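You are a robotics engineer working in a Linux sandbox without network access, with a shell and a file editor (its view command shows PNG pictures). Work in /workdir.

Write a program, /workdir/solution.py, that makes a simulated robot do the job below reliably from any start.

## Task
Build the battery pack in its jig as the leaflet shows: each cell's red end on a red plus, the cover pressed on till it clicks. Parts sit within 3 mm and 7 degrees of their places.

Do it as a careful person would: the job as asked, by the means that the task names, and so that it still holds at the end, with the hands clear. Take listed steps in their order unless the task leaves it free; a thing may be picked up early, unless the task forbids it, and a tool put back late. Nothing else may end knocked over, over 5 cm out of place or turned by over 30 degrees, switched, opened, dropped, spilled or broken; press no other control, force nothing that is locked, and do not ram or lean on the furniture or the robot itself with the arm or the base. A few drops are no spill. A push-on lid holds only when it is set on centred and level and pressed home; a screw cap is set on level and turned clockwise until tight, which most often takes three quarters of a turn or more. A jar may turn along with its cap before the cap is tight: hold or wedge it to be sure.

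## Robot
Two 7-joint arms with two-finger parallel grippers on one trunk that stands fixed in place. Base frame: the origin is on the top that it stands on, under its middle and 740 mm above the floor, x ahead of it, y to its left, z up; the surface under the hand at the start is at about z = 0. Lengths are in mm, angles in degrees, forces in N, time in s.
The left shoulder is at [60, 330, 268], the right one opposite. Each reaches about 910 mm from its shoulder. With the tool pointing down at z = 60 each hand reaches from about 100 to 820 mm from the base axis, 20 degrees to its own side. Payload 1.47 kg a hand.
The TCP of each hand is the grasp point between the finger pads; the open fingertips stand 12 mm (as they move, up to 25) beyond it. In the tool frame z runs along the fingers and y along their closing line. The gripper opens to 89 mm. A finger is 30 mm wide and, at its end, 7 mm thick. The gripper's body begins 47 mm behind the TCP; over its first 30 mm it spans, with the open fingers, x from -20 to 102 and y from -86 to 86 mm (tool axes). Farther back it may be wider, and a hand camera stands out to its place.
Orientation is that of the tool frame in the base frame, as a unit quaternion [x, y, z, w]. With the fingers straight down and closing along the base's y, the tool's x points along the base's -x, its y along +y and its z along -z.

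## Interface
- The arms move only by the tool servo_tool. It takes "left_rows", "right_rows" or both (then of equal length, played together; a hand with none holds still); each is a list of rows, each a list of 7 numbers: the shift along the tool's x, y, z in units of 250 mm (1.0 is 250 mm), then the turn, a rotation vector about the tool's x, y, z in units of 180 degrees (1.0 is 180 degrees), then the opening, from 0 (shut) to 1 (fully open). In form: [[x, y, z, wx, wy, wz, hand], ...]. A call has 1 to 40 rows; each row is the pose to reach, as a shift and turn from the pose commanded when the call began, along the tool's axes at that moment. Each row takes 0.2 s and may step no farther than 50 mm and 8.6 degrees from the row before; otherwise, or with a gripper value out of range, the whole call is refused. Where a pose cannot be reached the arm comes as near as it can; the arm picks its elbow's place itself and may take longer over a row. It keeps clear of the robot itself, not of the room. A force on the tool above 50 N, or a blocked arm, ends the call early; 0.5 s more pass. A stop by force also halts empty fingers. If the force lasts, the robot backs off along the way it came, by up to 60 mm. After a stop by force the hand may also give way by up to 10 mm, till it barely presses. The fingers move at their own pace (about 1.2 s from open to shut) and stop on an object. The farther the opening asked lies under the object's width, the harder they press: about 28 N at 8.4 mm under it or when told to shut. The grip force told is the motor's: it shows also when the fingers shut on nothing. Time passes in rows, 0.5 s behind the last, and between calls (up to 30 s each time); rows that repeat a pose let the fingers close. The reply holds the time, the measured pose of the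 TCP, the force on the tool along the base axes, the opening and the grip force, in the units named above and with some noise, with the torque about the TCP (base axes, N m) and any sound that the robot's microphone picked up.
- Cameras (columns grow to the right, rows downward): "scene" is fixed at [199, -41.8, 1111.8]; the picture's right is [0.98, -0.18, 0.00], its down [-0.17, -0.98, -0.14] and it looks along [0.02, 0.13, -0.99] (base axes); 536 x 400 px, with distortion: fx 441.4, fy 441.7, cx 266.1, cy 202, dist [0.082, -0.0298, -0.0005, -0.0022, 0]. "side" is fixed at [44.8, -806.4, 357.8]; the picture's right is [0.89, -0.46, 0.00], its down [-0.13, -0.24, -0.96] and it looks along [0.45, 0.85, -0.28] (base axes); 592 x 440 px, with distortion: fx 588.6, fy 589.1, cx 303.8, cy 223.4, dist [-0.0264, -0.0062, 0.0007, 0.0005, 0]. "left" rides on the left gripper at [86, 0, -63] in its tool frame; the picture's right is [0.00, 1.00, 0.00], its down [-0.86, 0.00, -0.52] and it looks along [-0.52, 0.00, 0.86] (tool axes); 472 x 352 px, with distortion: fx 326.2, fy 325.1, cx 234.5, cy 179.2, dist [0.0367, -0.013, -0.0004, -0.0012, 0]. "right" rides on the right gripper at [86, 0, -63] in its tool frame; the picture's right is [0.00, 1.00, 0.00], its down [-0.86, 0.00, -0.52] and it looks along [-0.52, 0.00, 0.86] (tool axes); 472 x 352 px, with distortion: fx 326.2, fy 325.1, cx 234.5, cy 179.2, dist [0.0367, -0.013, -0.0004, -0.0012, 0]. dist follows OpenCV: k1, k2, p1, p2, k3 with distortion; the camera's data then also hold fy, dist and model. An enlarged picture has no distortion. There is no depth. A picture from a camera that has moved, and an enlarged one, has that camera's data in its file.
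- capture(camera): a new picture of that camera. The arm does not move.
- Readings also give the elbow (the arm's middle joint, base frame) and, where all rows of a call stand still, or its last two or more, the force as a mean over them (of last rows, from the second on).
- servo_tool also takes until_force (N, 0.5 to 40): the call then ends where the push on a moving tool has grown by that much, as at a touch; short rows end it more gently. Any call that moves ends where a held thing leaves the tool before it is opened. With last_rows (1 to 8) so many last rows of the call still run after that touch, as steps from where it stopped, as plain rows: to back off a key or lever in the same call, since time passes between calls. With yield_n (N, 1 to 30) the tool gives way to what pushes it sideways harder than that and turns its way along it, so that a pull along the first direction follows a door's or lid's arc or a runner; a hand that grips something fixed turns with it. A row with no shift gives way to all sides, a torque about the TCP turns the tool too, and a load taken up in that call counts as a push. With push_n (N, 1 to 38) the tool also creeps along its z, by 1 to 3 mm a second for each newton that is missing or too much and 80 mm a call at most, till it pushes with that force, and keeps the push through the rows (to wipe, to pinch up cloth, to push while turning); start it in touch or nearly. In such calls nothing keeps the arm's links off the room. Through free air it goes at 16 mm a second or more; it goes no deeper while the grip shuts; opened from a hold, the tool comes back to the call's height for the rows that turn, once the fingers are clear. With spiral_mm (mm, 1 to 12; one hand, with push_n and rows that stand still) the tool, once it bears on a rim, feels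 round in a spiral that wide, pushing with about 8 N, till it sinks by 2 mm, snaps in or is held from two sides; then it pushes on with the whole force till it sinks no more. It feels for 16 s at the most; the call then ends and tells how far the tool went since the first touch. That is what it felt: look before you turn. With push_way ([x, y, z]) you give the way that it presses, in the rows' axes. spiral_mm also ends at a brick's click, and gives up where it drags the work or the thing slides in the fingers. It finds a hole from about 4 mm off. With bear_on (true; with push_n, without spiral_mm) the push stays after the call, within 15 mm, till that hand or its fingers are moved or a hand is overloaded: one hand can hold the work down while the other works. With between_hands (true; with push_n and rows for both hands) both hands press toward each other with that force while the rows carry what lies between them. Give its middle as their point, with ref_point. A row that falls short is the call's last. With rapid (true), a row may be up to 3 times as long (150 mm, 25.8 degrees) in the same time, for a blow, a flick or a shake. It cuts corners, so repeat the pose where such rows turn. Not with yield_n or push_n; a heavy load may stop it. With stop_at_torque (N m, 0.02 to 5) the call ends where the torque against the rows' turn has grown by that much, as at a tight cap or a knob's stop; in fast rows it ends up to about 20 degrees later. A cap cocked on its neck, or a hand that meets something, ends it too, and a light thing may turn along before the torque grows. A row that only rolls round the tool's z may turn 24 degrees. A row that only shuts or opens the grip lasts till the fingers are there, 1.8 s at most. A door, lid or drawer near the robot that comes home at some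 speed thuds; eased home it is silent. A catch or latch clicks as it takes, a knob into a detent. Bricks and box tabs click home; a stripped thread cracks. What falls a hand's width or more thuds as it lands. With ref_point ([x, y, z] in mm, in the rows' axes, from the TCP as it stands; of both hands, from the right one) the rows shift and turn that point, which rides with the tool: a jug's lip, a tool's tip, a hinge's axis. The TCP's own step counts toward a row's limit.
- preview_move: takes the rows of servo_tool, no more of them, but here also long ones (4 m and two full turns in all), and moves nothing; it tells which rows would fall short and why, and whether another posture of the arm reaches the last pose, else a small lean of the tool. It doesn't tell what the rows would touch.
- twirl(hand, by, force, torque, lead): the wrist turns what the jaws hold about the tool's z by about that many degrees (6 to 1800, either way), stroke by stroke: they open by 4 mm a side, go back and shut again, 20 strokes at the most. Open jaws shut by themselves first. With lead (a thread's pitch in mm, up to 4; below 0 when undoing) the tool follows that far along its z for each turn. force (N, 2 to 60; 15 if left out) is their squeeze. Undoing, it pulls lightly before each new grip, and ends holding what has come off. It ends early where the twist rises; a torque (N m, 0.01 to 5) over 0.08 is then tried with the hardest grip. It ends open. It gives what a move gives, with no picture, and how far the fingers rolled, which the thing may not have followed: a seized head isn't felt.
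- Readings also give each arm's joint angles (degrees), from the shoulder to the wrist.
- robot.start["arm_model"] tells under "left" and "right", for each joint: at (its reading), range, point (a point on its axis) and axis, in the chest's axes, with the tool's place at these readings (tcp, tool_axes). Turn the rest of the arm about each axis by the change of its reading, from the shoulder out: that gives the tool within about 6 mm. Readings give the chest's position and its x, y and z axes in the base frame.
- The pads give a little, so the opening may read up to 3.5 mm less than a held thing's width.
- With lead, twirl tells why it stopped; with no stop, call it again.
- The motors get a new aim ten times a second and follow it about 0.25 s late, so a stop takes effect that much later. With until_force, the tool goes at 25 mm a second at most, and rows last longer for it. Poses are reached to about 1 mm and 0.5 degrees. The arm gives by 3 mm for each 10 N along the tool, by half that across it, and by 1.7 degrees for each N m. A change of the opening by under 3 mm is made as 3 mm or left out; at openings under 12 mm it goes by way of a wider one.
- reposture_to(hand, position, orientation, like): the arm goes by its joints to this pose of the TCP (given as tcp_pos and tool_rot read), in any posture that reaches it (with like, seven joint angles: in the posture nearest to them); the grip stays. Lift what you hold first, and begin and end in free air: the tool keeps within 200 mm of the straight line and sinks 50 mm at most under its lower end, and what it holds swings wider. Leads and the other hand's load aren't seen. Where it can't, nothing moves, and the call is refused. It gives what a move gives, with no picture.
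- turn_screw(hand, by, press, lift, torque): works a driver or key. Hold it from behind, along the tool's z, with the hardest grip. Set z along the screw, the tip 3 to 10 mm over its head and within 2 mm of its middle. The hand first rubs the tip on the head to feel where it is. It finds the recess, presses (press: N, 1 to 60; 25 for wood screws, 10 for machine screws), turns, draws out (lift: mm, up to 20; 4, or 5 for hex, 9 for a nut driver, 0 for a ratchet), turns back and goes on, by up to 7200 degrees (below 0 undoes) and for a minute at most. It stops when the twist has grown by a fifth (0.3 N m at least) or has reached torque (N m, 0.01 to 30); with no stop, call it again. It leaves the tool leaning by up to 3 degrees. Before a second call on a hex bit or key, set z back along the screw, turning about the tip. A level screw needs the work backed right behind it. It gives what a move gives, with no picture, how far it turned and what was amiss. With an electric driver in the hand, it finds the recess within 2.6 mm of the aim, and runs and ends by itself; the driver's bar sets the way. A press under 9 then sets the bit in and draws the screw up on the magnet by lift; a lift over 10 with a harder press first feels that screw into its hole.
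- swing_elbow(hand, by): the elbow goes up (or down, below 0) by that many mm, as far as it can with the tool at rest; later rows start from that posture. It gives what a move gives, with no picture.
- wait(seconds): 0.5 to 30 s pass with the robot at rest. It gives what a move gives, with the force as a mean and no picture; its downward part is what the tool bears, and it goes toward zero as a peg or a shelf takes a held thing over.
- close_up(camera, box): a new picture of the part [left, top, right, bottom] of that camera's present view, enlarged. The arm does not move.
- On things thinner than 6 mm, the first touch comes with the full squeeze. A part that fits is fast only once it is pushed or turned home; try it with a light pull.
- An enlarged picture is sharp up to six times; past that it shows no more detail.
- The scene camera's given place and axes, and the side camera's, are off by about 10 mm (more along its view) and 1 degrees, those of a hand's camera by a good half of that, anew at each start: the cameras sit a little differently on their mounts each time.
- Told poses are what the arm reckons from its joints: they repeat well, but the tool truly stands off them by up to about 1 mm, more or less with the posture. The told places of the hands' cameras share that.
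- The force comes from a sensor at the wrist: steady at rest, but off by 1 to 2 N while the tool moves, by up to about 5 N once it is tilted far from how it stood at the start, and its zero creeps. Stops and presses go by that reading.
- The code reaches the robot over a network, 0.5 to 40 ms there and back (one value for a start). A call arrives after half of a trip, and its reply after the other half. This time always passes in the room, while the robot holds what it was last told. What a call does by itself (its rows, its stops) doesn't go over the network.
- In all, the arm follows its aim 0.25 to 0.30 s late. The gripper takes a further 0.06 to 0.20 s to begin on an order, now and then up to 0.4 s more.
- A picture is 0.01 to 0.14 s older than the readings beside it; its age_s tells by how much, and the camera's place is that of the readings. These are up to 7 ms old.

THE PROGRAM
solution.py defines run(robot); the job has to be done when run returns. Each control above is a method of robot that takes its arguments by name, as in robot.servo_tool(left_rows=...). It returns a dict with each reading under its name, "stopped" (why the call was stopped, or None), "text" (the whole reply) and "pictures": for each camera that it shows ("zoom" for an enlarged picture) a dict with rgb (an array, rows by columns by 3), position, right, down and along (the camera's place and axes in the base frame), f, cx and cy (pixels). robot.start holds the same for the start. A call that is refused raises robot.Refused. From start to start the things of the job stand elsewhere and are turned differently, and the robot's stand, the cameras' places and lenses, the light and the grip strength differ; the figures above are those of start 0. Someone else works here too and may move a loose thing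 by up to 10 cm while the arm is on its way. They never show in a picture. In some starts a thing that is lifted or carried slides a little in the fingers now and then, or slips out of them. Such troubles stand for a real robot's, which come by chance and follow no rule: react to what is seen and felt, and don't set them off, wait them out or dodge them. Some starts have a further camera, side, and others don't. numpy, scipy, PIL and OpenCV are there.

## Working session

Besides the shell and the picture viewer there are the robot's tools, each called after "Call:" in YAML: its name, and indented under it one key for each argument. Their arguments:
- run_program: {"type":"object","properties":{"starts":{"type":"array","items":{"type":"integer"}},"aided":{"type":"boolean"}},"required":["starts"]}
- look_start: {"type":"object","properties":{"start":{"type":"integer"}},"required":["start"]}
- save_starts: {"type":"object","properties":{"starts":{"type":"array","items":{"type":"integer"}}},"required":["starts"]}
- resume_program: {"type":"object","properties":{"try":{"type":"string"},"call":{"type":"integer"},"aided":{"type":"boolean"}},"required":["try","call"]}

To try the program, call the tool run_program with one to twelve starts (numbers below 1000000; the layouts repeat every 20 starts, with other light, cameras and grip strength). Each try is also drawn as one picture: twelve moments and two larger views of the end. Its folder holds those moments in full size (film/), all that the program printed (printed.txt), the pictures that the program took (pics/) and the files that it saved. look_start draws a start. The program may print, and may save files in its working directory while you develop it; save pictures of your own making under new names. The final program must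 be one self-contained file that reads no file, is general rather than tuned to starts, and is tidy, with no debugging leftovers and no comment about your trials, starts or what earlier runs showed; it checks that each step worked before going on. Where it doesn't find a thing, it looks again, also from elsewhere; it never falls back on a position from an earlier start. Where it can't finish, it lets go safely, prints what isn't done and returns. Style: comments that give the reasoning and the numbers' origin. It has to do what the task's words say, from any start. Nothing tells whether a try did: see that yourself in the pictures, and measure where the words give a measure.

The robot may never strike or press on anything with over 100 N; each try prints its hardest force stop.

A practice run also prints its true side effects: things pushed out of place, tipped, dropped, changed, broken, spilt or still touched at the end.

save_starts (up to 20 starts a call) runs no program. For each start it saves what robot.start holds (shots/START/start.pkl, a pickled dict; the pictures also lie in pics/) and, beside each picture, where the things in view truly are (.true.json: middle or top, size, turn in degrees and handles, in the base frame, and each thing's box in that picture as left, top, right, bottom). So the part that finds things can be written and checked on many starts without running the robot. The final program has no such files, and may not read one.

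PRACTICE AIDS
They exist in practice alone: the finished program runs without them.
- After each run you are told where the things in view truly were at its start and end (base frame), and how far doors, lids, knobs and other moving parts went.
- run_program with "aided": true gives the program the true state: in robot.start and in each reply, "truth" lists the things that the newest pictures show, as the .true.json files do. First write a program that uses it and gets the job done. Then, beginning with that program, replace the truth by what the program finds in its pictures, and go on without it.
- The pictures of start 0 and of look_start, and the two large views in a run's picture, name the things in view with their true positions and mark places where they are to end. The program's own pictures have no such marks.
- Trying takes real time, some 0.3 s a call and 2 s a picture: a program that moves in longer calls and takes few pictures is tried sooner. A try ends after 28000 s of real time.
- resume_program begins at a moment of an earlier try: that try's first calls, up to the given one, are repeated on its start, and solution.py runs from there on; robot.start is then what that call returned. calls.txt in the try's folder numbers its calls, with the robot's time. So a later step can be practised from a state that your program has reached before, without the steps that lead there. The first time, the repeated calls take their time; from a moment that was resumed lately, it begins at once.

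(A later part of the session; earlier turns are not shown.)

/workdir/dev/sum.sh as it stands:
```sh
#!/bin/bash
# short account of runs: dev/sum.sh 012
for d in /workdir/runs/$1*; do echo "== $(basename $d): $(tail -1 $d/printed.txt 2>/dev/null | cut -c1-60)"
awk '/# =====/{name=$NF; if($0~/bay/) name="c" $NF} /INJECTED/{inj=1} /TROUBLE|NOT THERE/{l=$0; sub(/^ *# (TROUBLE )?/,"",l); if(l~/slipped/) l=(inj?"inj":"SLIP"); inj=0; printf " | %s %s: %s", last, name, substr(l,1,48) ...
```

Call:
run_program:
  starts: [202,203,204,205,206,207,208,209,216,218,219,220]

```text
start 202: the program ran to its end; ended at 751 s after 536 calls; force stops 0; side effects: none; picture: runs/025_start202/film.png
truly, at the start (base frame, mm): battery cell middle [242.0, 216.0, 15.0], turned -81.0 degrees; battery cell middle [248.0, 184.0, 15.0], turned -81.0 degrees; battery cell middle [253.0, 151.0, 15.0], turned -81.0 degrees; battery cell middle [258.0, 118.0, 15.0], turned -81.0 degrees; battery cell middle [263.0, 86.0, 15.0], turned -81.0 degrees; contact strip middle [342.0, 130.0, 20.0], turned -81.0 degrees; contact strip middle [382.0, 136.0, 20.0], turned -81.0 degrees; circuit board middle [485.0, -396.0, 7.0], turned 168.0 degrees; release button middle [404.0, -3.0, 23.0], turned -89.0 degrees; battery cover middle [260.0, -338.0, 21.0], turned -169.0 degrees; battery leaflet middle [568.0, 0.0, 133.0], turned -84.0 degrees; battery lower shell middle [258.0, -76.0, 22.0], turned -81.0 degrees
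truly, at the end (base frame, mm): battery cell middle [263.0, -106.0, 19.0], turned 99.0 degrees; battery cell middle [257.0, -63.0, 19.0], turned 99.0 degrees; battery cell middle [266.0, -128.0, 19.0], turned -81.0 degrees; battery cell middle [260.0, -84.0, 19.0], turned -81.0 degrees; battery cell middle [253.0, -40.0, 19.0], turned -81.0 degrees; contact strip middle [295.0, -79.0, 26.0], turned -81.0 degrees; contact strip middle [224.0, -90.0, 26.0], turned -81.0 degrees; circuit board middle [260.0, -84.0, 37.0], turned -81.0 degrees; release button middle [249.0, -16.0, 33.0], turned -81.0 degrees; battery cover middle [258.0, -76.0, 39.0], turned -81.0 degrees; battery lower shell middle [258.0, -76.0, 22.0], turned -81.0 degrees; battery leaflet middle [568.0, 0.0, 133.0], turned -84.0 degrees
The pack is built and its cover has clicked.

start 203: the program ran to its end; ended at 847 s after 580 calls; force stops 0; side effects: none; picture: runs/025_start203/film.png
truly, at the start (base frame, mm): battery cell middle [292.0, 216.0, 15.0], turned -81.0 degrees; battery cell middle [298.0, 184.0, 15.0], turned -81.0 degrees; battery cell middle [303.0, 151.0, 15.0], turned -81.0 degrees; battery cell middle [308.0, 118.0, 15.0], turned -81.0 degrees; battery cell middle [313.0, 86.0, 15.0], turned -81.0 degrees; contact strip middle [392.0, 130.0, 20.0], turned -81.0 degrees; contact strip middle [432.0, 136.0, 20.0], turned -81.0 degrees; circuit board middle [433.0, -169.0, 7.0], turned -97.0 degrees; release button middle [175.0, -184.0, 23.0], turned 78.0 degrees; battery cover middle [232.0, -395.0, 21.0], turned 76.0 degrees; battery leaflet middle [608.0, 34.0, 133.0], turned -84.0 degrees; battery lower shell middle [308.0, -76.0, 22.0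], turned -81.0 degrees
truly, at the end (base frame, mm): battery cell middle [314.0, -107.0, 19.0], turned 100.0 degrees; battery cell middle [307.0, -64.0, 19.0], turned 99.0 degrees; battery cell middle [317.0, -130.0, 19.0], turned -81.0 degrees; battery cell middle [310.0, -86.0, 19.0], turned -81.0 degrees; battery cell middle [303.0, -41.0, 19.0], turned -81.0 degrees; contact strip middle [345.0, -79.0, 26.0], turned -81.0 degrees; contact strip middle [275.0, -91.0, 26.0], turned -81.0 degrees; circuit board middle [311.0, -85.0, 37.0], turned -81.0 degrees; release button middle [299.0, -16.0, 33.0], turned 100.0 degrees; battery cover middle [309.0, -76.0, 39.0], turned -81.0 degrees; battery lower shell middle [309.0, -76.0, 22.0], turned -81.0 degrees; battery leaflet middle [608.0, 34.0, 133.0], turned -84.0 degrees
the cover: no loose cover was seen
the cover: no loose cover was seen
The pack is built and its cover has clicked.

start 204: the program ran to its end; ended at 824 s after 580 calls; force stops 0; side effects: none; picture: runs/025_start204/film.png
truly, at the start (base frame, mm): battery cell middle [292.0, 216.0, 15.0], turned -81.0 degrees; battery cell middle [298.0, 184.0, 15.0], turned -81.0 degrees; battery cell middle [303.0, 151.0, 15.0], turned -81.0 degrees; battery cell middle [308.0, 118.0, 15.0], turned -81.0 degrees; battery cell middle [313.0, 86.0, 15.0], turned -81.0 degrees; contact strip middle [392.0, 130.0, 20.0], turned -81.0 degrees; contact strip middle [432.0, 136.0, 20.0], turned -81.0 degrees; circuit board middle [409.0, -392.0, 7.0], turned -93.0 degrees; release button middle [406.0, -11.0, 23.0], turned -78.0 degrees; battery cover middle [239.0, -409.0, 21.0], turned 117.0 degrees; battery lower shell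 middle [308.0, -76.0, 22.0], turned -81.0 degrees; battery leaflet middle [598.0, 9.0, 133.0], turned -85.0 degrees
truly, at the end (base frame, mm): battery cell middle [306.0, -62.0, 19.0], turned 99.0 degrees; battery cell middle [317.0, -129.0, 19.0], turned -81.0 degrees; battery cell middle [310.0, -84.0, 19.0], turned -81.0 degrees; battery cell middle [313.0, -106.0, 19.0], turned 99.0 degrees; battery cell middle [302.0, -40.0, 19.0], turned -81.0 degrees; contact strip middle [345.0, -79.0, 26.0], turned -81.0 degrees; contact strip middle [273.0, -90.0, 26.0], turned -81.0 degrees; circuit board middle [310.0, -84.0, 37.0], turned -81.0 degrees; release button middle [299.0, -15.0, 33.0], turned -81.0 degrees; battery cover middle [308.0, -76.0, 39.0], turned -81.0 degrees; battery lower shell middle [308.0, -76.0, 22.0], turned -81.0 degrees; battery leaflet middle [598.0, 9.0, 133.0], turned -85.0 degrees
the cell in bay 3: it slipped out of the fingers
The pack is built and its cover has clicked.

start 205: the program ran to its end; ended at 724 s after 524 calls; force stops 0; side effects: none; picture: runs/025_start205/film.png
truly, at the start (base frame, mm): battery cell middle [243.0, 316.0, 15.0], turned -81.0 degrees; battery cell middle [248.0, 284.0, 15.0], turned -81.0 degrees; battery cell middle [253.0, 251.0, 15.0], turned -81.0 degrees; battery cell middle [258.0, 218.0, 15.0], turned -81.0 degrees; battery cell middle [263.0, 186.0, 15.0], turned -81.0 degrees; contact strip middle [342.0, 230.0, 20.0], turned -81.0 degrees; contact strip middle [382.0, 236.0, 20.0], turned -81.0 degrees; circuit board middle [463.0, -228.0, 7.0], turned 178.0 degrees; release button middle [250.0, 135.0, 23.0], turned -31.0 degrees; battery cover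 middle [164.0, -143.0, 21.0], turned -20.0 degrees; battery leaflet middle [552.0, 141.0, 133.0], turned -79.0 degrees; battery lower shell middle [258.0, 24.0, 22.0], turned -81.0 degrees
truly, at the end (base frame, mm): battery cell middle [262.0, -6.0, 19.0], turned 99.0 degrees; battery cell middle [256.0, 37.0, 19.0], turned 99.0 degrees; battery cell middle [266.0, -29.0, 19.0], turned -81.0 degrees; battery cell middle [260.0, 16.0, 19.0], turned -81.0 degrees; battery cell middle [252.0, 59.0, 19.0], turned -81.0 degrees; contact strip middle [295.0, 21.0, 26.0], turned -81.0 degrees; contact strip middle [223.0, 10.0, 26.0], turned -81.0 degrees; circuit board middle [260.0, 16.0, 37.0], turned -81.0 degrees; release button middle [249.0, 84.0, 33.0], turned -81.0 degrees; battery cover middle [258.0, 24.0, 39.0], turned -81.0 degrees; battery lower shell middle [258.0, 24.0, 22.0], turned -81.0 degrees; battery leaflet middle [552.0, 141.0, 133.0], turned -79.0 degrees
The pack is built and its cover has clicked.

start 206: the program ran to its end; ended at 738 s after 521 calls; force stops 0; side effects: none; picture: runs/025_start206/film.png
truly, at the start (base frame, mm): battery cell middle [292.0, 216.0, 15.0], turned -81.0 degrees; battery cell middle [298.0, 184.0, 15.0], turned -81.0 degrees; battery cell middle [303.0, 151.0, 15.0], turned -81.0 degrees; battery cell middle [308.0, 118.0, 15.0], turned -81.0 degrees; battery cell middle [313.0, 86.0, 15.0], turned -81.0 degrees; contact strip middle [392.0, 130.0, 20.0], turned -81.0 degrees; contact strip middle [432.0, 136.0, 20.0], turned -81.0 degrees; circuit board middle [486.0, -454.0, 7.0], turned 5.0 degrees; release button middle [206.0, -27.0, 23.0], turned -23.0 degrees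; battery cover middle [324.0, -285.0, 21.0], turned 114.0 degrees; battery leaflet middle [618.0, -7.0, 133.0], turned -85.0 degrees; battery lower shell middle [308.0, -76.0, 22.0], turned -81.0 degrees
truly, at the end (base frame, mm): battery cell middle [313.0, -106.0, 19.0], turned 99.0 degrees; battery cell middle [306.0, -63.0, 19.0], turned 100.0 degrees; battery cell middle [317.0, -128.0, 19.0], turned -81.0 degrees; battery cell middle [309.0, -85.0, 19.0], turned -81.0 degrees; battery cell middle [303.0, -40.0, 19.0], turned -81.0 degrees; contact strip middle [346.0, -79.0, 26.0], turned -81.0 degrees; contact strip middle [273.0, -90.0, 26.0], turned -81.0 degrees; circuit board middle [310.0, -85.0, 37.0], turned -81.0 degrees; release button middle [299.0, -16.0, 33.0], turned -80.0 degrees; battery cover middle [308.0, -76.0, 39.0], turned -81.0 degrees; battery lower shell middle [308.0, -76.0, 22.0], turned -81.0 degrees; battery leaflet middle [618.0, -7.0, 133.0], turned -85.0 degrees
The pack is built and its cover has clicked.

start 207: the program ran to its end; ended at 1261 s after 818 calls; force stops 0; side effects: none; picture: runs/025_start207/film.png
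truly, at the start (base frame, mm): battery cell middle [292.0, 216.0, 15.0], turned -81.0 degrees; battery cell middle [298.0, 184.0, 15.0], turned -81.0 degrees; battery cell middle [303.0, 151.0, 15.0], turned -81.0 degrees; battery cell middle [308.0, 118.0, 15.0], turned -81.0 degrees; battery cell middle [313.0, 86.0, 15.0], turned -81.0 degrees; contact strip middle [392.0, 130.0, 20.0], turned -81.0 degrees; contact strip middle [432.0, 136.0, 20.0], turned -81.0 degrees; circuit board middle [435.0, -467.0, 7.0], turned -14.0 degrees; release button middle [437.0, -88.0, 23.0], turned -33.0 degrees; battery cover middle [348.0, -306.0, 21.0], turned 114.0 degrees; battery leaflet middle [610.0, -64.0, 133.0], turned -80.0 degrees; battery lower shell middle [308.0, -76.0, 22.0], turned -81.0 degrees
truly, at the end (base frame, mm): battery cell middle [313.0, -107.0, 19.0], turned 99.0 degrees; battery cell middle [306.0, -62.0, 19.0], turned 99.0 degrees; battery cell middle [317.0, -129.0, 19.0], turned -81.0 degrees; battery cell middle [310.0, -84.0, 19.0], turned -81.0 degrees; battery cell middle [303.0, -41.0, 19.0], turned -81.0 degrees; contact strip middle [345.0, -79.0, 26.0], turned -81.0 degrees; contact strip middle [273.0, -90.0, 26.0], turned -81.0 degrees; circuit board middle [310.0, -85.0, 37.0], turned -81.0 degrees; release button middle [299.0, -15.0, 33.0], turned 99.0 degrees; battery cover middle [308.0, -76.0, 39.0], turned -81.0 degrees; battery lower shell middle [308.0, -76.0, 22.0], turned -81.0 degrees; battery leaflet middle [610.0, -64.0, 133.0], turned -80.0 degrees
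the cell in bay 3: it slipped out of the fingers
the cell in bay 3: it slipped out of the fingers
the cell in bay 2: no loose cell was seen
the cover: it slipped out of the fingers
the cover: it slipped out of the fingers
the cover: it slipped out of the fingers
The pack is built and its cover has clicked.

start 208: the program ran to its end; ended at 753 s after 538 calls; force stops 0; side effects: none; picture: runs/025_start208/film.png
truly, at the start (base frame, mm): battery cell middle [292.0, 266.0, 15.0], turned -81.0 degrees; battery cell middle [298.0, 234.0, 15.0], turned -81.0 degrees; battery cell middle [303.0, 201.0, 15.0], turned -81.0 degrees; battery cell middle [308.0, 168.0, 15.0], turned -81.0 degrees; battery cell middle [313.0, 136.0, 15.0], turned -81.0 degrees; contact strip middle [392.0, 180.0, 20.0], turned -81.0 degrees; contact strip middle [432.0, 186.0, 20.0], turned -81.0 degrees; circuit board middle [478.0, -381.0, 7.0], turned -92.0 degrees; release button middle [411.0, -180.0, 23.0], turned -107.0 degrees; battery cover middle [290.0, -320.0, 21.0], turned 178.0 degrees; battery leaflet middle [622.0, -6.0, 133.0], turned -83.0 degrees; battery lower shell middle [308.0, -26.0, 22.0], turned -81.0 degrees
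truly, at the end (base frame, mm): battery cell middle [314.0, -56.0, 19.0], turned 99.0 degrees; battery cell middle [306.0, -12.0, 19.0], turned 99.0 degrees; battery cell middle [317.0, -78.0, 19.0], turned -81.0 degrees; battery cell middle [310.0, -35.0, 19.0], turned -81.0 degrees; battery cell middle [303.0, 10.0, 19.0], turned -81.0 degrees; contact strip middle [274.0, -40.0, 26.0], turned -81.0 degrees; contact strip middle [345.0, -28.0, 26.0], turned -81.0 degrees; circuit board middle [310.0, -34.0, 37.0], turned -81.0 degrees; release button middle [299.0, 35.0, 33.0], turned -81.0 degrees; battery cover middle [308.0, -25.0, 39.0], turned -81.0 degrees; battery lower shell middle [308.0, -25.0, 22.0], turned -81.0 degrees; battery leaflet middle [622.0, -6.0, 133.0], turned -83.0 degrees
The pack is built and its cover has clicked.

start 209: the program ran to its end; ended at 941 s after 628 calls; force stops 0; side effects: none; picture: runs/025_start209/film.png
truly, at the start (base frame, mm): battery cell middle [292.0, 216.0, 15.0], turned -81.0 degrees; battery cell middle [298.0, 184.0, 15.0], turned -81.0 degrees; battery cell middle [303.0, 151.0, 15.0], turned -81.0 degrees; battery cell middle [308.0, 118.0, 15.0], turned -81.0 degrees; battery cell middle [313.0, 86.0, 15.0], turned -81.0 degrees; contact strip middle [392.0, 130.0, 20.0], turned -81.0 degrees; contact strip middle [432.0, 136.0, 20.0], turned -81.0 degrees; circuit board middle [435.0, -143.0, 7.0], turned 86.0 degrees; release button middle [184.0, -24.0, 23.0], turned 29.0 degrees; battery cover middle [296.0, -314.0, 21.0], turned 159.0 degrees; battery lower shell middle [308.0, -76.0, 22.0], turned -81.0 degrees; battery leaflet middle [616.0, -31.0, 133.0],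 turned -80.0 degrees
truly, at the end (base frame, mm): battery cell middle [313.0, -106.0, 19.0], turned 99.0 degrees; battery cell middle [306.0, -63.0, 19.0], turned 99.0 degrees; battery cell middle [316.0, -128.0, 19.0], turned -81.0 degrees; battery cell middle [309.0, -84.0, 19.0], turned -81.0 degrees; battery cell middle [303.0, -40.0, 19.0], turned -81.0 degrees; contact strip middle [346.0, -79.0, 26.0], turned -81.0 degrees; contact strip middle [273.0, -90.0, 26.0], turned -81.0 degrees; circuit board middle [310.0, -84.0, 37.0], turned -81.0 degrees; release button middle [299.0, -16.0, 33.0], turned 98.0 degrees; battery cover middle [308.0, -76.0, 39.0], turned -81.0 degrees; battery lower shell middle [308.0, -76.0, 22.0], turned -81.0 degrees; battery leaflet middle [616.0, -31.0, 133.0], turned -80.0 degrees
the circuit board: the circuit board is not where it was expected
the circuit board: no loose circuit board was seen
the circuit board: no loose circuit board was seen
the circuit board: no loose circuit board was seen
The pack is built and its cover has clicked.

start 216: the program ran to its end; ended at 857 s after 618 calls; force stops 0; side effects: none; picture: runs/025_start216/film.png
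truly, at the start (base frame, mm): battery cell middle [192.0, 316.0, 15.0], turned -81.0 degrees; battery cell middle [198.0, 284.0, 15.0], turned -81.0 degrees; battery cell middle [203.0, 251.0, 15.0], turned -81.0 degrees; battery cell middle [208.0, 218.0, 15.0], turned -81.0 degrees; battery cell middle [213.0, 186.0, 15.0], turned -81.0 degrees; contact strip middle [292.0, 230.0, 20.0], turned -81.0 degrees; contact strip middle [332.0, 236.0, 20.0], turned -81.0 degrees; circuit board middle [344.0, -204.0, 7.0], turned 84.0 degrees; release button middle [378.0, -332.0, 23.0], turned -117.0 degrees; battery cover middle [150.0, -189.0, 21.0], turned -42.0 degrees; battery leaflet middle [523.0, 46.0, 133.0], turned -84.0 degrees; battery lower shell middle [208.0, 24.0, 22.0], turned -81.0 degrees
truly, at the end (base frame, mm): battery cell middle [213.0, -7.0, 19.0], turned 99.0 degrees; battery cell middle [206.0, 38.0, 19.0], turned 99.0 degrees; battery cell middle [216.0, -29.0, 19.0], turned -81.0 degrees; battery cell middle [210.0, 16.0, 19.0], turned -81.0 degrees; battery cell middle [203.0, 60.0, 19.0], turned -81.0 degrees; contact strip middle [246.0, 21.0, 26.0], turned -81.0 degrees; contact strip middle [173.0, 9.0, 26.0], turned -81.0 degrees; circuit board middle [210.0, 15.0, 37.0], turned -81.0 degrees; release button middle [198.0, 84.0, 33.0], turned -79.0 degrees; battery cover middle [208.0, 24.0, 39.0], turned -81.0 degrees; battery lower shell middle [208.0, 24.0, 22.0], turned -81.0 degrees; battery leaflet middle [523.0, 46.0, 133.0], turned -84.0 degrees
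The pack is built and its cover has clicked.

start 218: the program ran to its end; ended at 763 s after 545 calls; force stops 0; side effects: none; picture: runs/025_start218/film.png
truly, at the start (base frame, mm): battery cell middle [292.0, 216.0, 15.0], turned -81.0 degrees; battery cell middle [298.0, 184.0, 15.0], turned -81.0 degrees; battery cell middle [303.0, 151.0, 15.0], turned -81.0 degrees; battery cell middle [308.0, 118.0, 15.0], turned -81.0 degrees; battery cell middle [313.0, 86.0, 15.0], turned -81.0 degrees; contact strip middle [392.0, 130.0, 20.0], turned -81.0 degrees; contact strip middle [432.0, 136.0, 20.0], turned -81.0 degrees; circuit board middle [452.0, -97.0, 7.0], turned -88.0 degrees; release button middle [335.0, -213.0, 23.0], turned 144.0 degrees; battery cover middle [267.0, -373.0, 21.0], turned 57.0 degrees; battery lower shell middle [308.0, -76.0, 22.0], turned -81.0 degrees; battery leaflet middle [609.0, -94.0, 133.0], turned -89.0 degrees
truly, at the end (base frame, mm): battery cell middle [313.0, -107.0, 19.0], turned 99.0 degrees; battery cell middle [306.0, -64.0, 19.0], turned 99.0 degrees; battery cell middle [317.0, -129.0, 19.0], turned -81.0 degrees; battery cell middle [310.0, -85.0, 19.0], turned -81.0 degrees; battery cell middle [303.0, -41.0, 19.0], turned -81.0 degrees; contact strip middle [346.0, -79.0, 26.0], turned -81.0 degrees; contact strip middle [275.0, -91.0, 26.0], turned -81.0 degrees; circuit board middle [311.0, -86.0, 37.0], turned -81.0 degrees; release button middle [299.0, -16.0, 33.0], turned 99.0 degrees; battery cover middle [309.0, -76.0, 39.0], turned -81.0 degrees; battery lower shell middle [309.0, -76.0, 22.0], turned -81.0 degrees; battery leaflet middle [609.0, -94.0, 133.0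], turned -89.0 degrees
The pack is built and its cover has clicked.

start 219: the program ran to its end; ended at 739 s after 537 calls; force stops 0; side effects: none; picture: runs/025_start219/film.png
truly, at the start (base frame, mm): battery cell middle [243.0, 366.0, 15.0], turned -81.0 degrees; battery cell middle [248.0, 334.0, 15.0], turned -81.0 degrees; battery cell middle [253.0, 301.0, 15.0], turned -81.0 degrees; battery cell middle [258.0, 268.0, 15.0], turned -81.0 degrees; battery cell middle [263.0, 236.0, 15.0], turned -81.0 degrees; contact strip middle [342.0, 280.0, 20.0], turned -81.0 degrees; contact strip middle [382.0, 286.0, 20.0], turned -81.0 degrees; circuit board middle [373.0, -290.0, 7.0], turned 55.0 degrees; release button middle [370.0, -38.0, 23.0], turned -156.0 degrees; battery cover middle [139.0, -157.0, 21.0], turned 17.0 degrees; battery leaflet middle [576.0, 95.0, 133.0], turned -78.0 degrees; battery lower shell middle [258.0, 74.0, 22.0], turned -81.0 degrees
truly, at the end (base frame, mm): battery cell middle [263.0, 43.0, 19.0], turned 99.0 degrees; battery cell middle [256.0, 88.0, 19.0], turned 99.0 degrees; battery cell middle [267.0, 21.0, 19.0], turned -81.0 degrees; battery cell middle [260.0, 65.0, 19.0], turned -81.0 degrees; battery cell middle [253.0, 109.0, 19.0], turned -81.0 degrees; contact strip middle [295.0, 71.0, 26.0], turned -81.0 degrees; contact strip middle [224.0, 59.0, 26.0], turned -81.0 degrees; circuit board middle [260.0, 65.0, 37.0], turned -81.0 degrees; release button middle [249.0, 134.0, 33.0], turned -81.0 degrees; battery cover middle [258.0, 74.0, 39.0], turned -81.0 degrees; battery lower shell middle [258.0, 74.0, 22.0], turned -81.0 degrees; battery leaflet middle [576.0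, 95.0, 133.0], turned -78.0 degrees
The pack is built and its cover has clicked.

start 220: the program ran to its end; ended at 983 s after 675 calls; force stops 0; side effects: none; picture: runs/025_start220/film.png
truly, at the start (base frame, mm): battery cell middle [242.0, 366.0, 15.0], turned -81.0 degrees; battery cell middle [248.0, 334.0, 15.0], turned -81.0 degrees; battery cell middle [253.0, 301.0, 15.0], turned -81.0 degrees; battery cell middle [258.0, 268.0, 15.0], turned -81.0 degrees; battery cell middle [263.0, 236.0, 15.0], turned -81.0 degrees; contact strip middle [342.0, 280.0, 20.0], turned -81.0 degrees; contact strip middle [382.0, 286.0, 20.0], turned -81.0 degrees; circuit board middle [372.0, -216.0, 7.0], turned -4.0 degrees; release button middle [158.0, -62.0, 23.0], turned 113.0 degrees; battery cover middle [142.0, -195.0, 21.0], turned -148.0 degrees; short breaker point middle [399.0, -558.0, 84.0], turned -81.0 degrees; chuck leaflet middle [711.0, -745.0, 133.0], turned -81.0 degrees
truly, at the end (base frame, mm): battery cell middle [263.0, 44.0, 19.0], turned 99.0 degrees; battery cell middle [256.0, 88.0, 19.0], turned 99.0 degrees; battery cell middle [267.0, 22.0, 19.0], turned -81.0 degrees; battery cell middle [259.0, 66.0, 19.0], turned -82.0 degrees; battery cell middle [253.0, 109.0, 19.0], turned -81.0 degrees; contact strip middle [224.0, 59.0, 26.0], turned -81.0 degrees; contact strip middle [295.0, 71.0, 26.0], turned -81.0 degrees; circuit board middle [260.0, 65.0, 37.0], turned -81.0 degrees; release button middle [249.0, 135.0, 33.0], turned 99.0 degrees; battery cover middle [258.0, 75.0, 39.0], turned -81.0 degrees; battery lower shell middle [258.0, 75.0, 22.0], turned -81.0 degrees; battery leaflet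 middle [530.0, 93.0, 133.0], turned -88.0 degrees
the cell in bay 2: it slipped out of the fingers
the far contact strip: it slipped out of the fingers
The pack is built and its cover has clicked.
```

View /workdir/runs/025_start207/film.png

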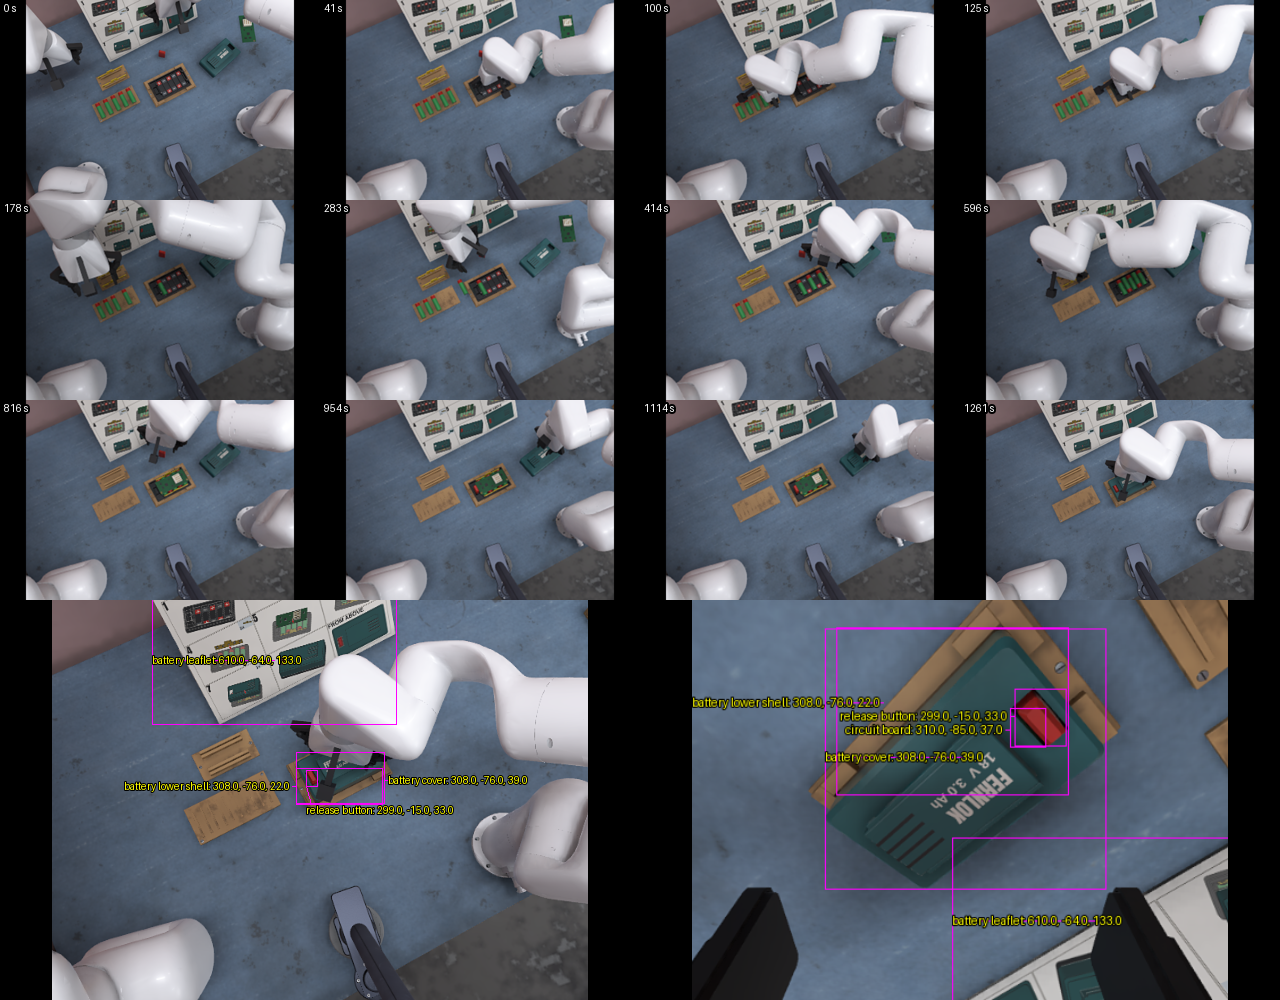

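```bash
cd /workdir && ls runs/025_start209 runs/025_start209/pics | head -40; ls runs/025_start209/pics | wc -l; cat runs/025_start209/printed.txt; cat dev/mont.py; grep -n -i "capture\|close_up" runs/025_start209/calls.txt | tail -90 | cut -c1-110
```

```text
runs/025_start209:
calls.txt
film
film.png
pics
printed.txt
solution.py

runs/025_start209/pics:
000_left.json
000_left.png
000_right.json
000_right.png
000_scene.json
000_scene.png
000_side.json
000_side.png
007_right.json
007_right.png
010_right.json
010_right.png
014_right.json
014_right.png
017_right.json
017_right.png
021_right.json
021_right.png
024_zoom.json
024_zoom.png
028_zoom.json
028_zoom.png
031_zoom.json
031_zoom.png
035_zoom.json
035_zoom.png
038_zoom.json
038_zoom.png
042_zoom.json
042_zoom.png
045_zoom.json
244
the circuit board: the circuit board is not where it was expected
the circuit board: no loose circuit board was seen
the circuit board: no loose circuit board was seen
the circuit board: no loose circuit board was seen
The pack is built and its cover has clicked.
import sys,glob
from PIL import Image
def last(): return sorted(glob.glob('/workdir/runs/*'))[-1]
def mont(files,cols,out='/workdir/pics/m.png',scale=1,gamma=1):
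    ims=[Image.open(f).convert('RGB') for f in files]
    w=max(i.width for i in ims);h=max(i.height for i in ims)
    W=Image.new('RGB',(w*cols,h*((len(ims)+cols-1)//cols)))
    for k,i in enumerate(ims): W.paste(i,(w*(k%cols),h*(k//cols)))
    if gamma!=1: W=W.point(lambda v:255*(v/255)**gamma)
    if scale!=1: W=W.resize((int(W.width*scale),int(W.height*scale)),Image.LANCZOS)
    W.save(out)
if __name__=='__main__':
    d=sys.argv[1]; d=last() if d=='-' else glob.glob(f'/workdir/runs/{d}*')[0]
    cols=int(sys.argv[2]); scale=float(sys.argv[3]); g=float(sys.argv[4])
    fs=[]
    for n in sys.argv[5:]: fs+=sorted(glob.glob(f'{d}/{n}.png'))
    mont(fs,cols,scale=scale,gamma=g); print([f.split('/')[-1] for f in fs])
124:124 171.9 s close_up
135:135 185.4 s close_up
138:138 188.9 s close_up
142:142 196.8 s close_up
145:145 200.3 s close_up
151:151 207.4 s close_up
158:158 214.7 s close_up
166:166 226.1 s close_up
177:177 239.3 s close_up
180:180 242.8 s close_up
184:184 249.7 s close_up
187:187 254.1 s close_up
193:193 260.6 s close_up
200:200 267.7 s close_up
209:209 280.9 s close_up
220:220 294.6 s close_up
223:223 298.1 s close_up
227:227 304.7 s close_up
230:230 310.0 s close_up
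236:236 316.3 s close_up
243:243 323.7 s close_up
252:252 336.4 s close_up
263:263 349.7 s close_up
266:266 353.2 s close_up
270:270 358.5 s close_up
273:273 363.8 s close_up
279:279 378.8 s close_up
286:286 386.1 s close_up
294:294 395.7 s close_up
305:305 412.6 s close_up
308:308 416.1 s close_up
312:312 423.0 s close_up
315:315 426.6 s close_up
321:321 437.1 s close_up
328:328 444.4 s close_up
336:336 455.7 s close_up
347:347 472.0 s close_up
350:350 475.6 s close_up
354:354 482.9 s close_up
357:357 486.5 s close_up
375:375 523.5 s close_up
382:382 530.3 s close_up
391:391 542.8 s close_up
402:402 557.8 s close_up
405:405 561.4 s close_up
412:412 574.4 s capture
415:415 577.3 s capture
418:418 579.7 s capture
421:421 582.4 s capture
424:424 585.6 s capture
427:427 589.3 s capture
431:431 605.1 s close_up
434:434 608.7 s close_up
441:441 623.3 s capture
444:444 626.0 s capture
447:447 633.5 s capture
450:450 635.9 s capture
453:453 643.7 s capture
457:457 655.4 s close_up
460:460 659.0 s close_up
467:467 672.5 s capture
470:470 675.9 s capture
473:473 678.4 s capture
476:476 681.0 s capture
479:479 683.4 s capture
482:482 687.0 s capture
486:486 701.6 s close_up
489:489 705.2 s close_up
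496:496 718.5 s capture
499:499 721.4 s capture
502:502 723.9 s capture
505:505 726.7 s capture
508:508 729.1 s capture
511:511 732.0 s capture
515:515 744.9 s close_up
518:518 748.5 s close_up
522:522 756.3 s close_up
525:525 759.9 s close_up
543:543 793.4 s close_up
550:550 801.0 s close_up
558:558 810.8 s close_up
569:569 828.9 s close_up
572:572 832.5 s close_up
576:576 854.0 s close_up
579:579 857.5 s close_up
597:597 891.4 s close_up
604:604 898.5 s close_up
612:612 908.9 s close_up
624:624 930.9 s close_up
627:627 934.5 s close_up
```

```bash
cd /workdir && python3 dev/mont.py 025_start209 4 0.7 1 pics/382* pics/391* pics/402* pics/405* pics/427* pics/431* pics/434* pics/457* pics/460* pics/486* pics/489* pics/515* pics/518* pics/522* pics/525* pics/550*
```

```text
['522_right.png', '525_right.png']
```

View /workdir/pics/m.png

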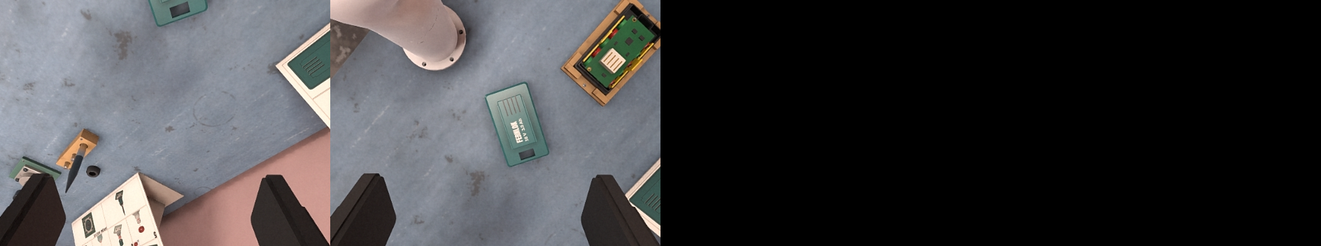

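```bash
cd /workdir && ls runs/025_start209/pics/*.png | sed 's/.*\///' | tail -62 | tr '\n' ' '; sed -n 385,410p runs/025_start209/calls.txt | cut -c1-150
```

```text
330_zoom.png 342_zoom.png 345_zoom.png 349_zoom.png 353_zoom.png 359_zoom.png 366_zoom.png 375_zoom.png 386_zoom.png 389_zoom.png 394_zoom.png 397_zoom.png 416_zoom.png 423_zoom.png 433_zoom.png 444_zoom.png 447_zoom.png 455_right.png 458_right.png 461_right.png 464_right.png 467_right.png 470_right.png 475_zoom.png 478_zoom.png 485_right.png 488_right.png 492_right.png 495_right.png 498_right.png 502_zoom.png 505_zoom.png 513_right.png 516_right.png 519_right.png 522_right.png 525_right.png 528_right.png 532_zoom.png 536_zoom.png 543_right.png 546_right.png 549_right.png 552_right.png 555_right.png 558_right.png 563_zoom.png 566_zoom.png 570_zoom.png 573_zoom.png 592_zoom.png 599_zoom.png 607_zoom.png 619_zoom.png 622_zoom.png 626_zoom.png 629_zoom.png 648_zoom.png 655_zoom.png 663_zoom.png 676_zoom.png 679_zoom.png 385 538.4 s servo_tool
386 540.0 s servo_tool
387 540.8 s reposture_to
388 540.8 s preview_move
389 541.8 s servo_tool
390 542.8 s wait
391 542.8 s close_up
392 543.7 s servo_tool
393 544.5 s servo_tool
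394 548.7 s servo_tool
395 550.1 s servo_tool
396 551.1 s wait
397 552.3 s servo_tool
398 553.1 s servo_tool
399 554.7 s servo_tool
400 556.7 s reposture_to
401 557.8 s wait
402 557.8 s close_up
403 560.3 s reposture_to
404 561.4 s wait
405 561.4 s close_up
406 566.8 s servo_tool
407 567.6 s servo_tool
408 570.1 s wait
409 570.9 s servo_tool
410 573.3 s reposture_to
```

```bash
cd /workdir && python3 dev/mont.py 025_start209 4 0.7 1 pics/433* pics/444* pics/447* pics/470* pics/475* pics/478* pics/498* pics/502* pics/505* pics/528* pics/532* pics/536* pics/558* pics/563* pics/566* pics/570*
```

```text
['433_zoom.png', '444_zoom.png', '447_zoom.png', '470_right.png', '475_zoom.png', '478_zoom.png', '498_right.png', '502_zoom.png', '505_zoom.png', '528_right.png', '532_zoom.png', '536_zoom.png', '558_right.png', '563_zoom.png', '566_zoom.png', '570_zoom.png']
```

View /workdir/pics/m.png

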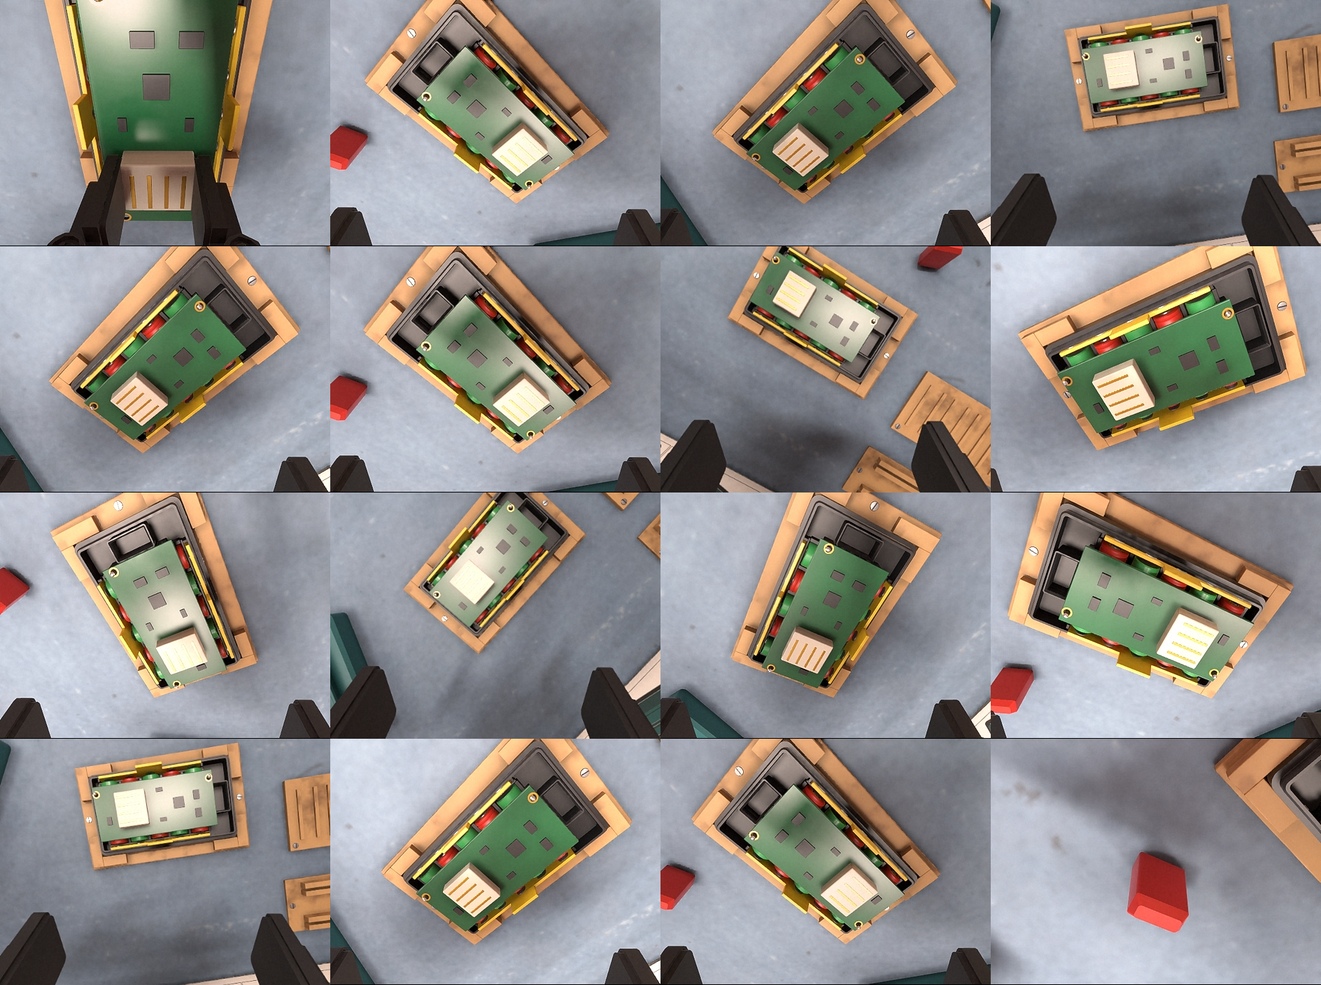

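```bash
cd /workdir && ls dev src; cat dev/build.sh; cat dev/s.sh dev/log.sh; ls dev/*.py | xargs wc -l | tail -50; ls runs/025_start203/pics/*.png | sed 's/.*\///' | tail -32 | tr '\n' ' '
```

```text
dev:
build.sh
cal0.py
cal5.npy
e1.py
e2.py
e3.py
e4.py
e5.py
e6.py
e7.py
endcheck.py
ev.sh
final.sh
harness.py
hues.pkl
ik0.py
kin.py
last.sh
lib.py
lib0.py
log.sh
mkresume.py
mont.py
only.py
raw.sh
resume.py
s.sh
src_v1
src_v2
sum.sh
survey.py
t1.py
t2.py
t20.py
t21.py
t22.py
t23.py
t24.py
t25.py
t26.py
t27.py
t28.py
t29.py
t3.py
t30.py
t31.py
t32.py
t33.py
t34.py
t35.py
t36.py
t4.py
t5.py
t6.py
t7.py
t8.py
t9.py
tomo.py
tri.py
util.py
views.pkl

src:
10_head.py
20_arm.py
30_pictures.py
40_parts.py
50_jig.py
60_room.py
70_grips.py
80_bench.py
90_job.py
#!/bin/bash
# dev/build.sh ["{'strip':2}"] [extra.py]
cd /workdir && (cat src/*.py; echo; echo "_PLAN = ${1:-dict()}"; cat dev/harness.py $2) > solution.py && python3 -m py_compile solution.py && wc -l solution.py
#!/bin/bash
/workdir/dev/sum.sh $1 | sed -E 's/NOT THERE[^|(]*/NT /g; s/the (contact |circuit |release )?(cell|strip|board|button|cover) //g; s/The pack is built.*/OK/; s/the fingers did not close on[^|(]*/NOCLOSE /g; s/had to be dragged[^|(]*/dragged /g' | cut -c1-${W:-700}
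#!/bin/bash
# dev/log.sh 014_start3 [from] [to]: condensed debug lines
awk -v a=${2:-0} -v b=${3:-99999} '/^[0-9]/{n=$1} /^ *#/{ if(n>=a && n<=b){ l=$0; sub(/^ *# /,"",l); print n, l}}' /workdir/runs/$1/calls.log | grep -v "cal \|per view" | sed -E 's/contact |circuit |release //; s/truth err/E/; s/(\.[0-9]{2})[0-9]+/\1/g; s/ +/ /g; s/\[ /[/g; s/ \]/]/g' | cut -c1-${W:-150} | awk '!s[$0]++'
   58 dev/cal0.py
   16 dev/e1.py
   17 dev/e2.py
   12 dev/e3.py
   26 dev/e4.py
   38 dev/e5.py
   32 dev/e6.py
   19 dev/e7.py
   10 dev/endcheck.py
   88 dev/harness.py
   73 dev/ik0.py
   24 dev/kin.py
   23 dev/lib.py
   70 dev/lib0.py
    9 dev/mkresume.py
   17 dev/mont.py
    1 dev/only.py
   11 dev/resume.py
    1 dev/survey.py
   14 dev/t1.py
   32 dev/t2.py
   27 dev/t20.py
   10 dev/t21.py
   22 dev/t22.py
   24 dev/t23.py
   16 dev/t24.py
   15 dev/t25.py
    8 dev/t26.py
   22 dev/t27.py
   11 dev/t28.py
    8 dev/t29.py
    7 dev/t3.py
    8 dev/t30.py
   28 dev/t31.py
   15 dev/t32.py
   22 dev/t33.py
   13 dev/t34.py
   18 dev/t35.py
   23 dev/t36.py
    7 dev/t4.py
   17 dev/t5.py
   15 dev/t6.py
   12 dev/t7.py
   15 dev/t8.py
   15 dev/t9.py
   37 dev/tomo.py
   24 dev/tri.py
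   29 dev/util.py
 1059 total
424_zoom.png 432_zoom.png 444_zoom.png 447_zoom.png 451_zoom.png 454_zoom.png 477_zoom.png 485_zoom.png 493_zoom.png 505_zoom.png 508_zoom.png 515_right.png 519_right.png 522_right.png 525_right.png 528_right.png 531_right.png 538_right.png 541_right.png 544_right.png 547_right.png 551_right.png 555_zoom.png 558_zoom.png 581_zoom.png 586_zoom.png 589_zoom.png 595_zoom.png 602_zoom.png 612_zoom.png 626_zoom.png 630_zoom.png 
```

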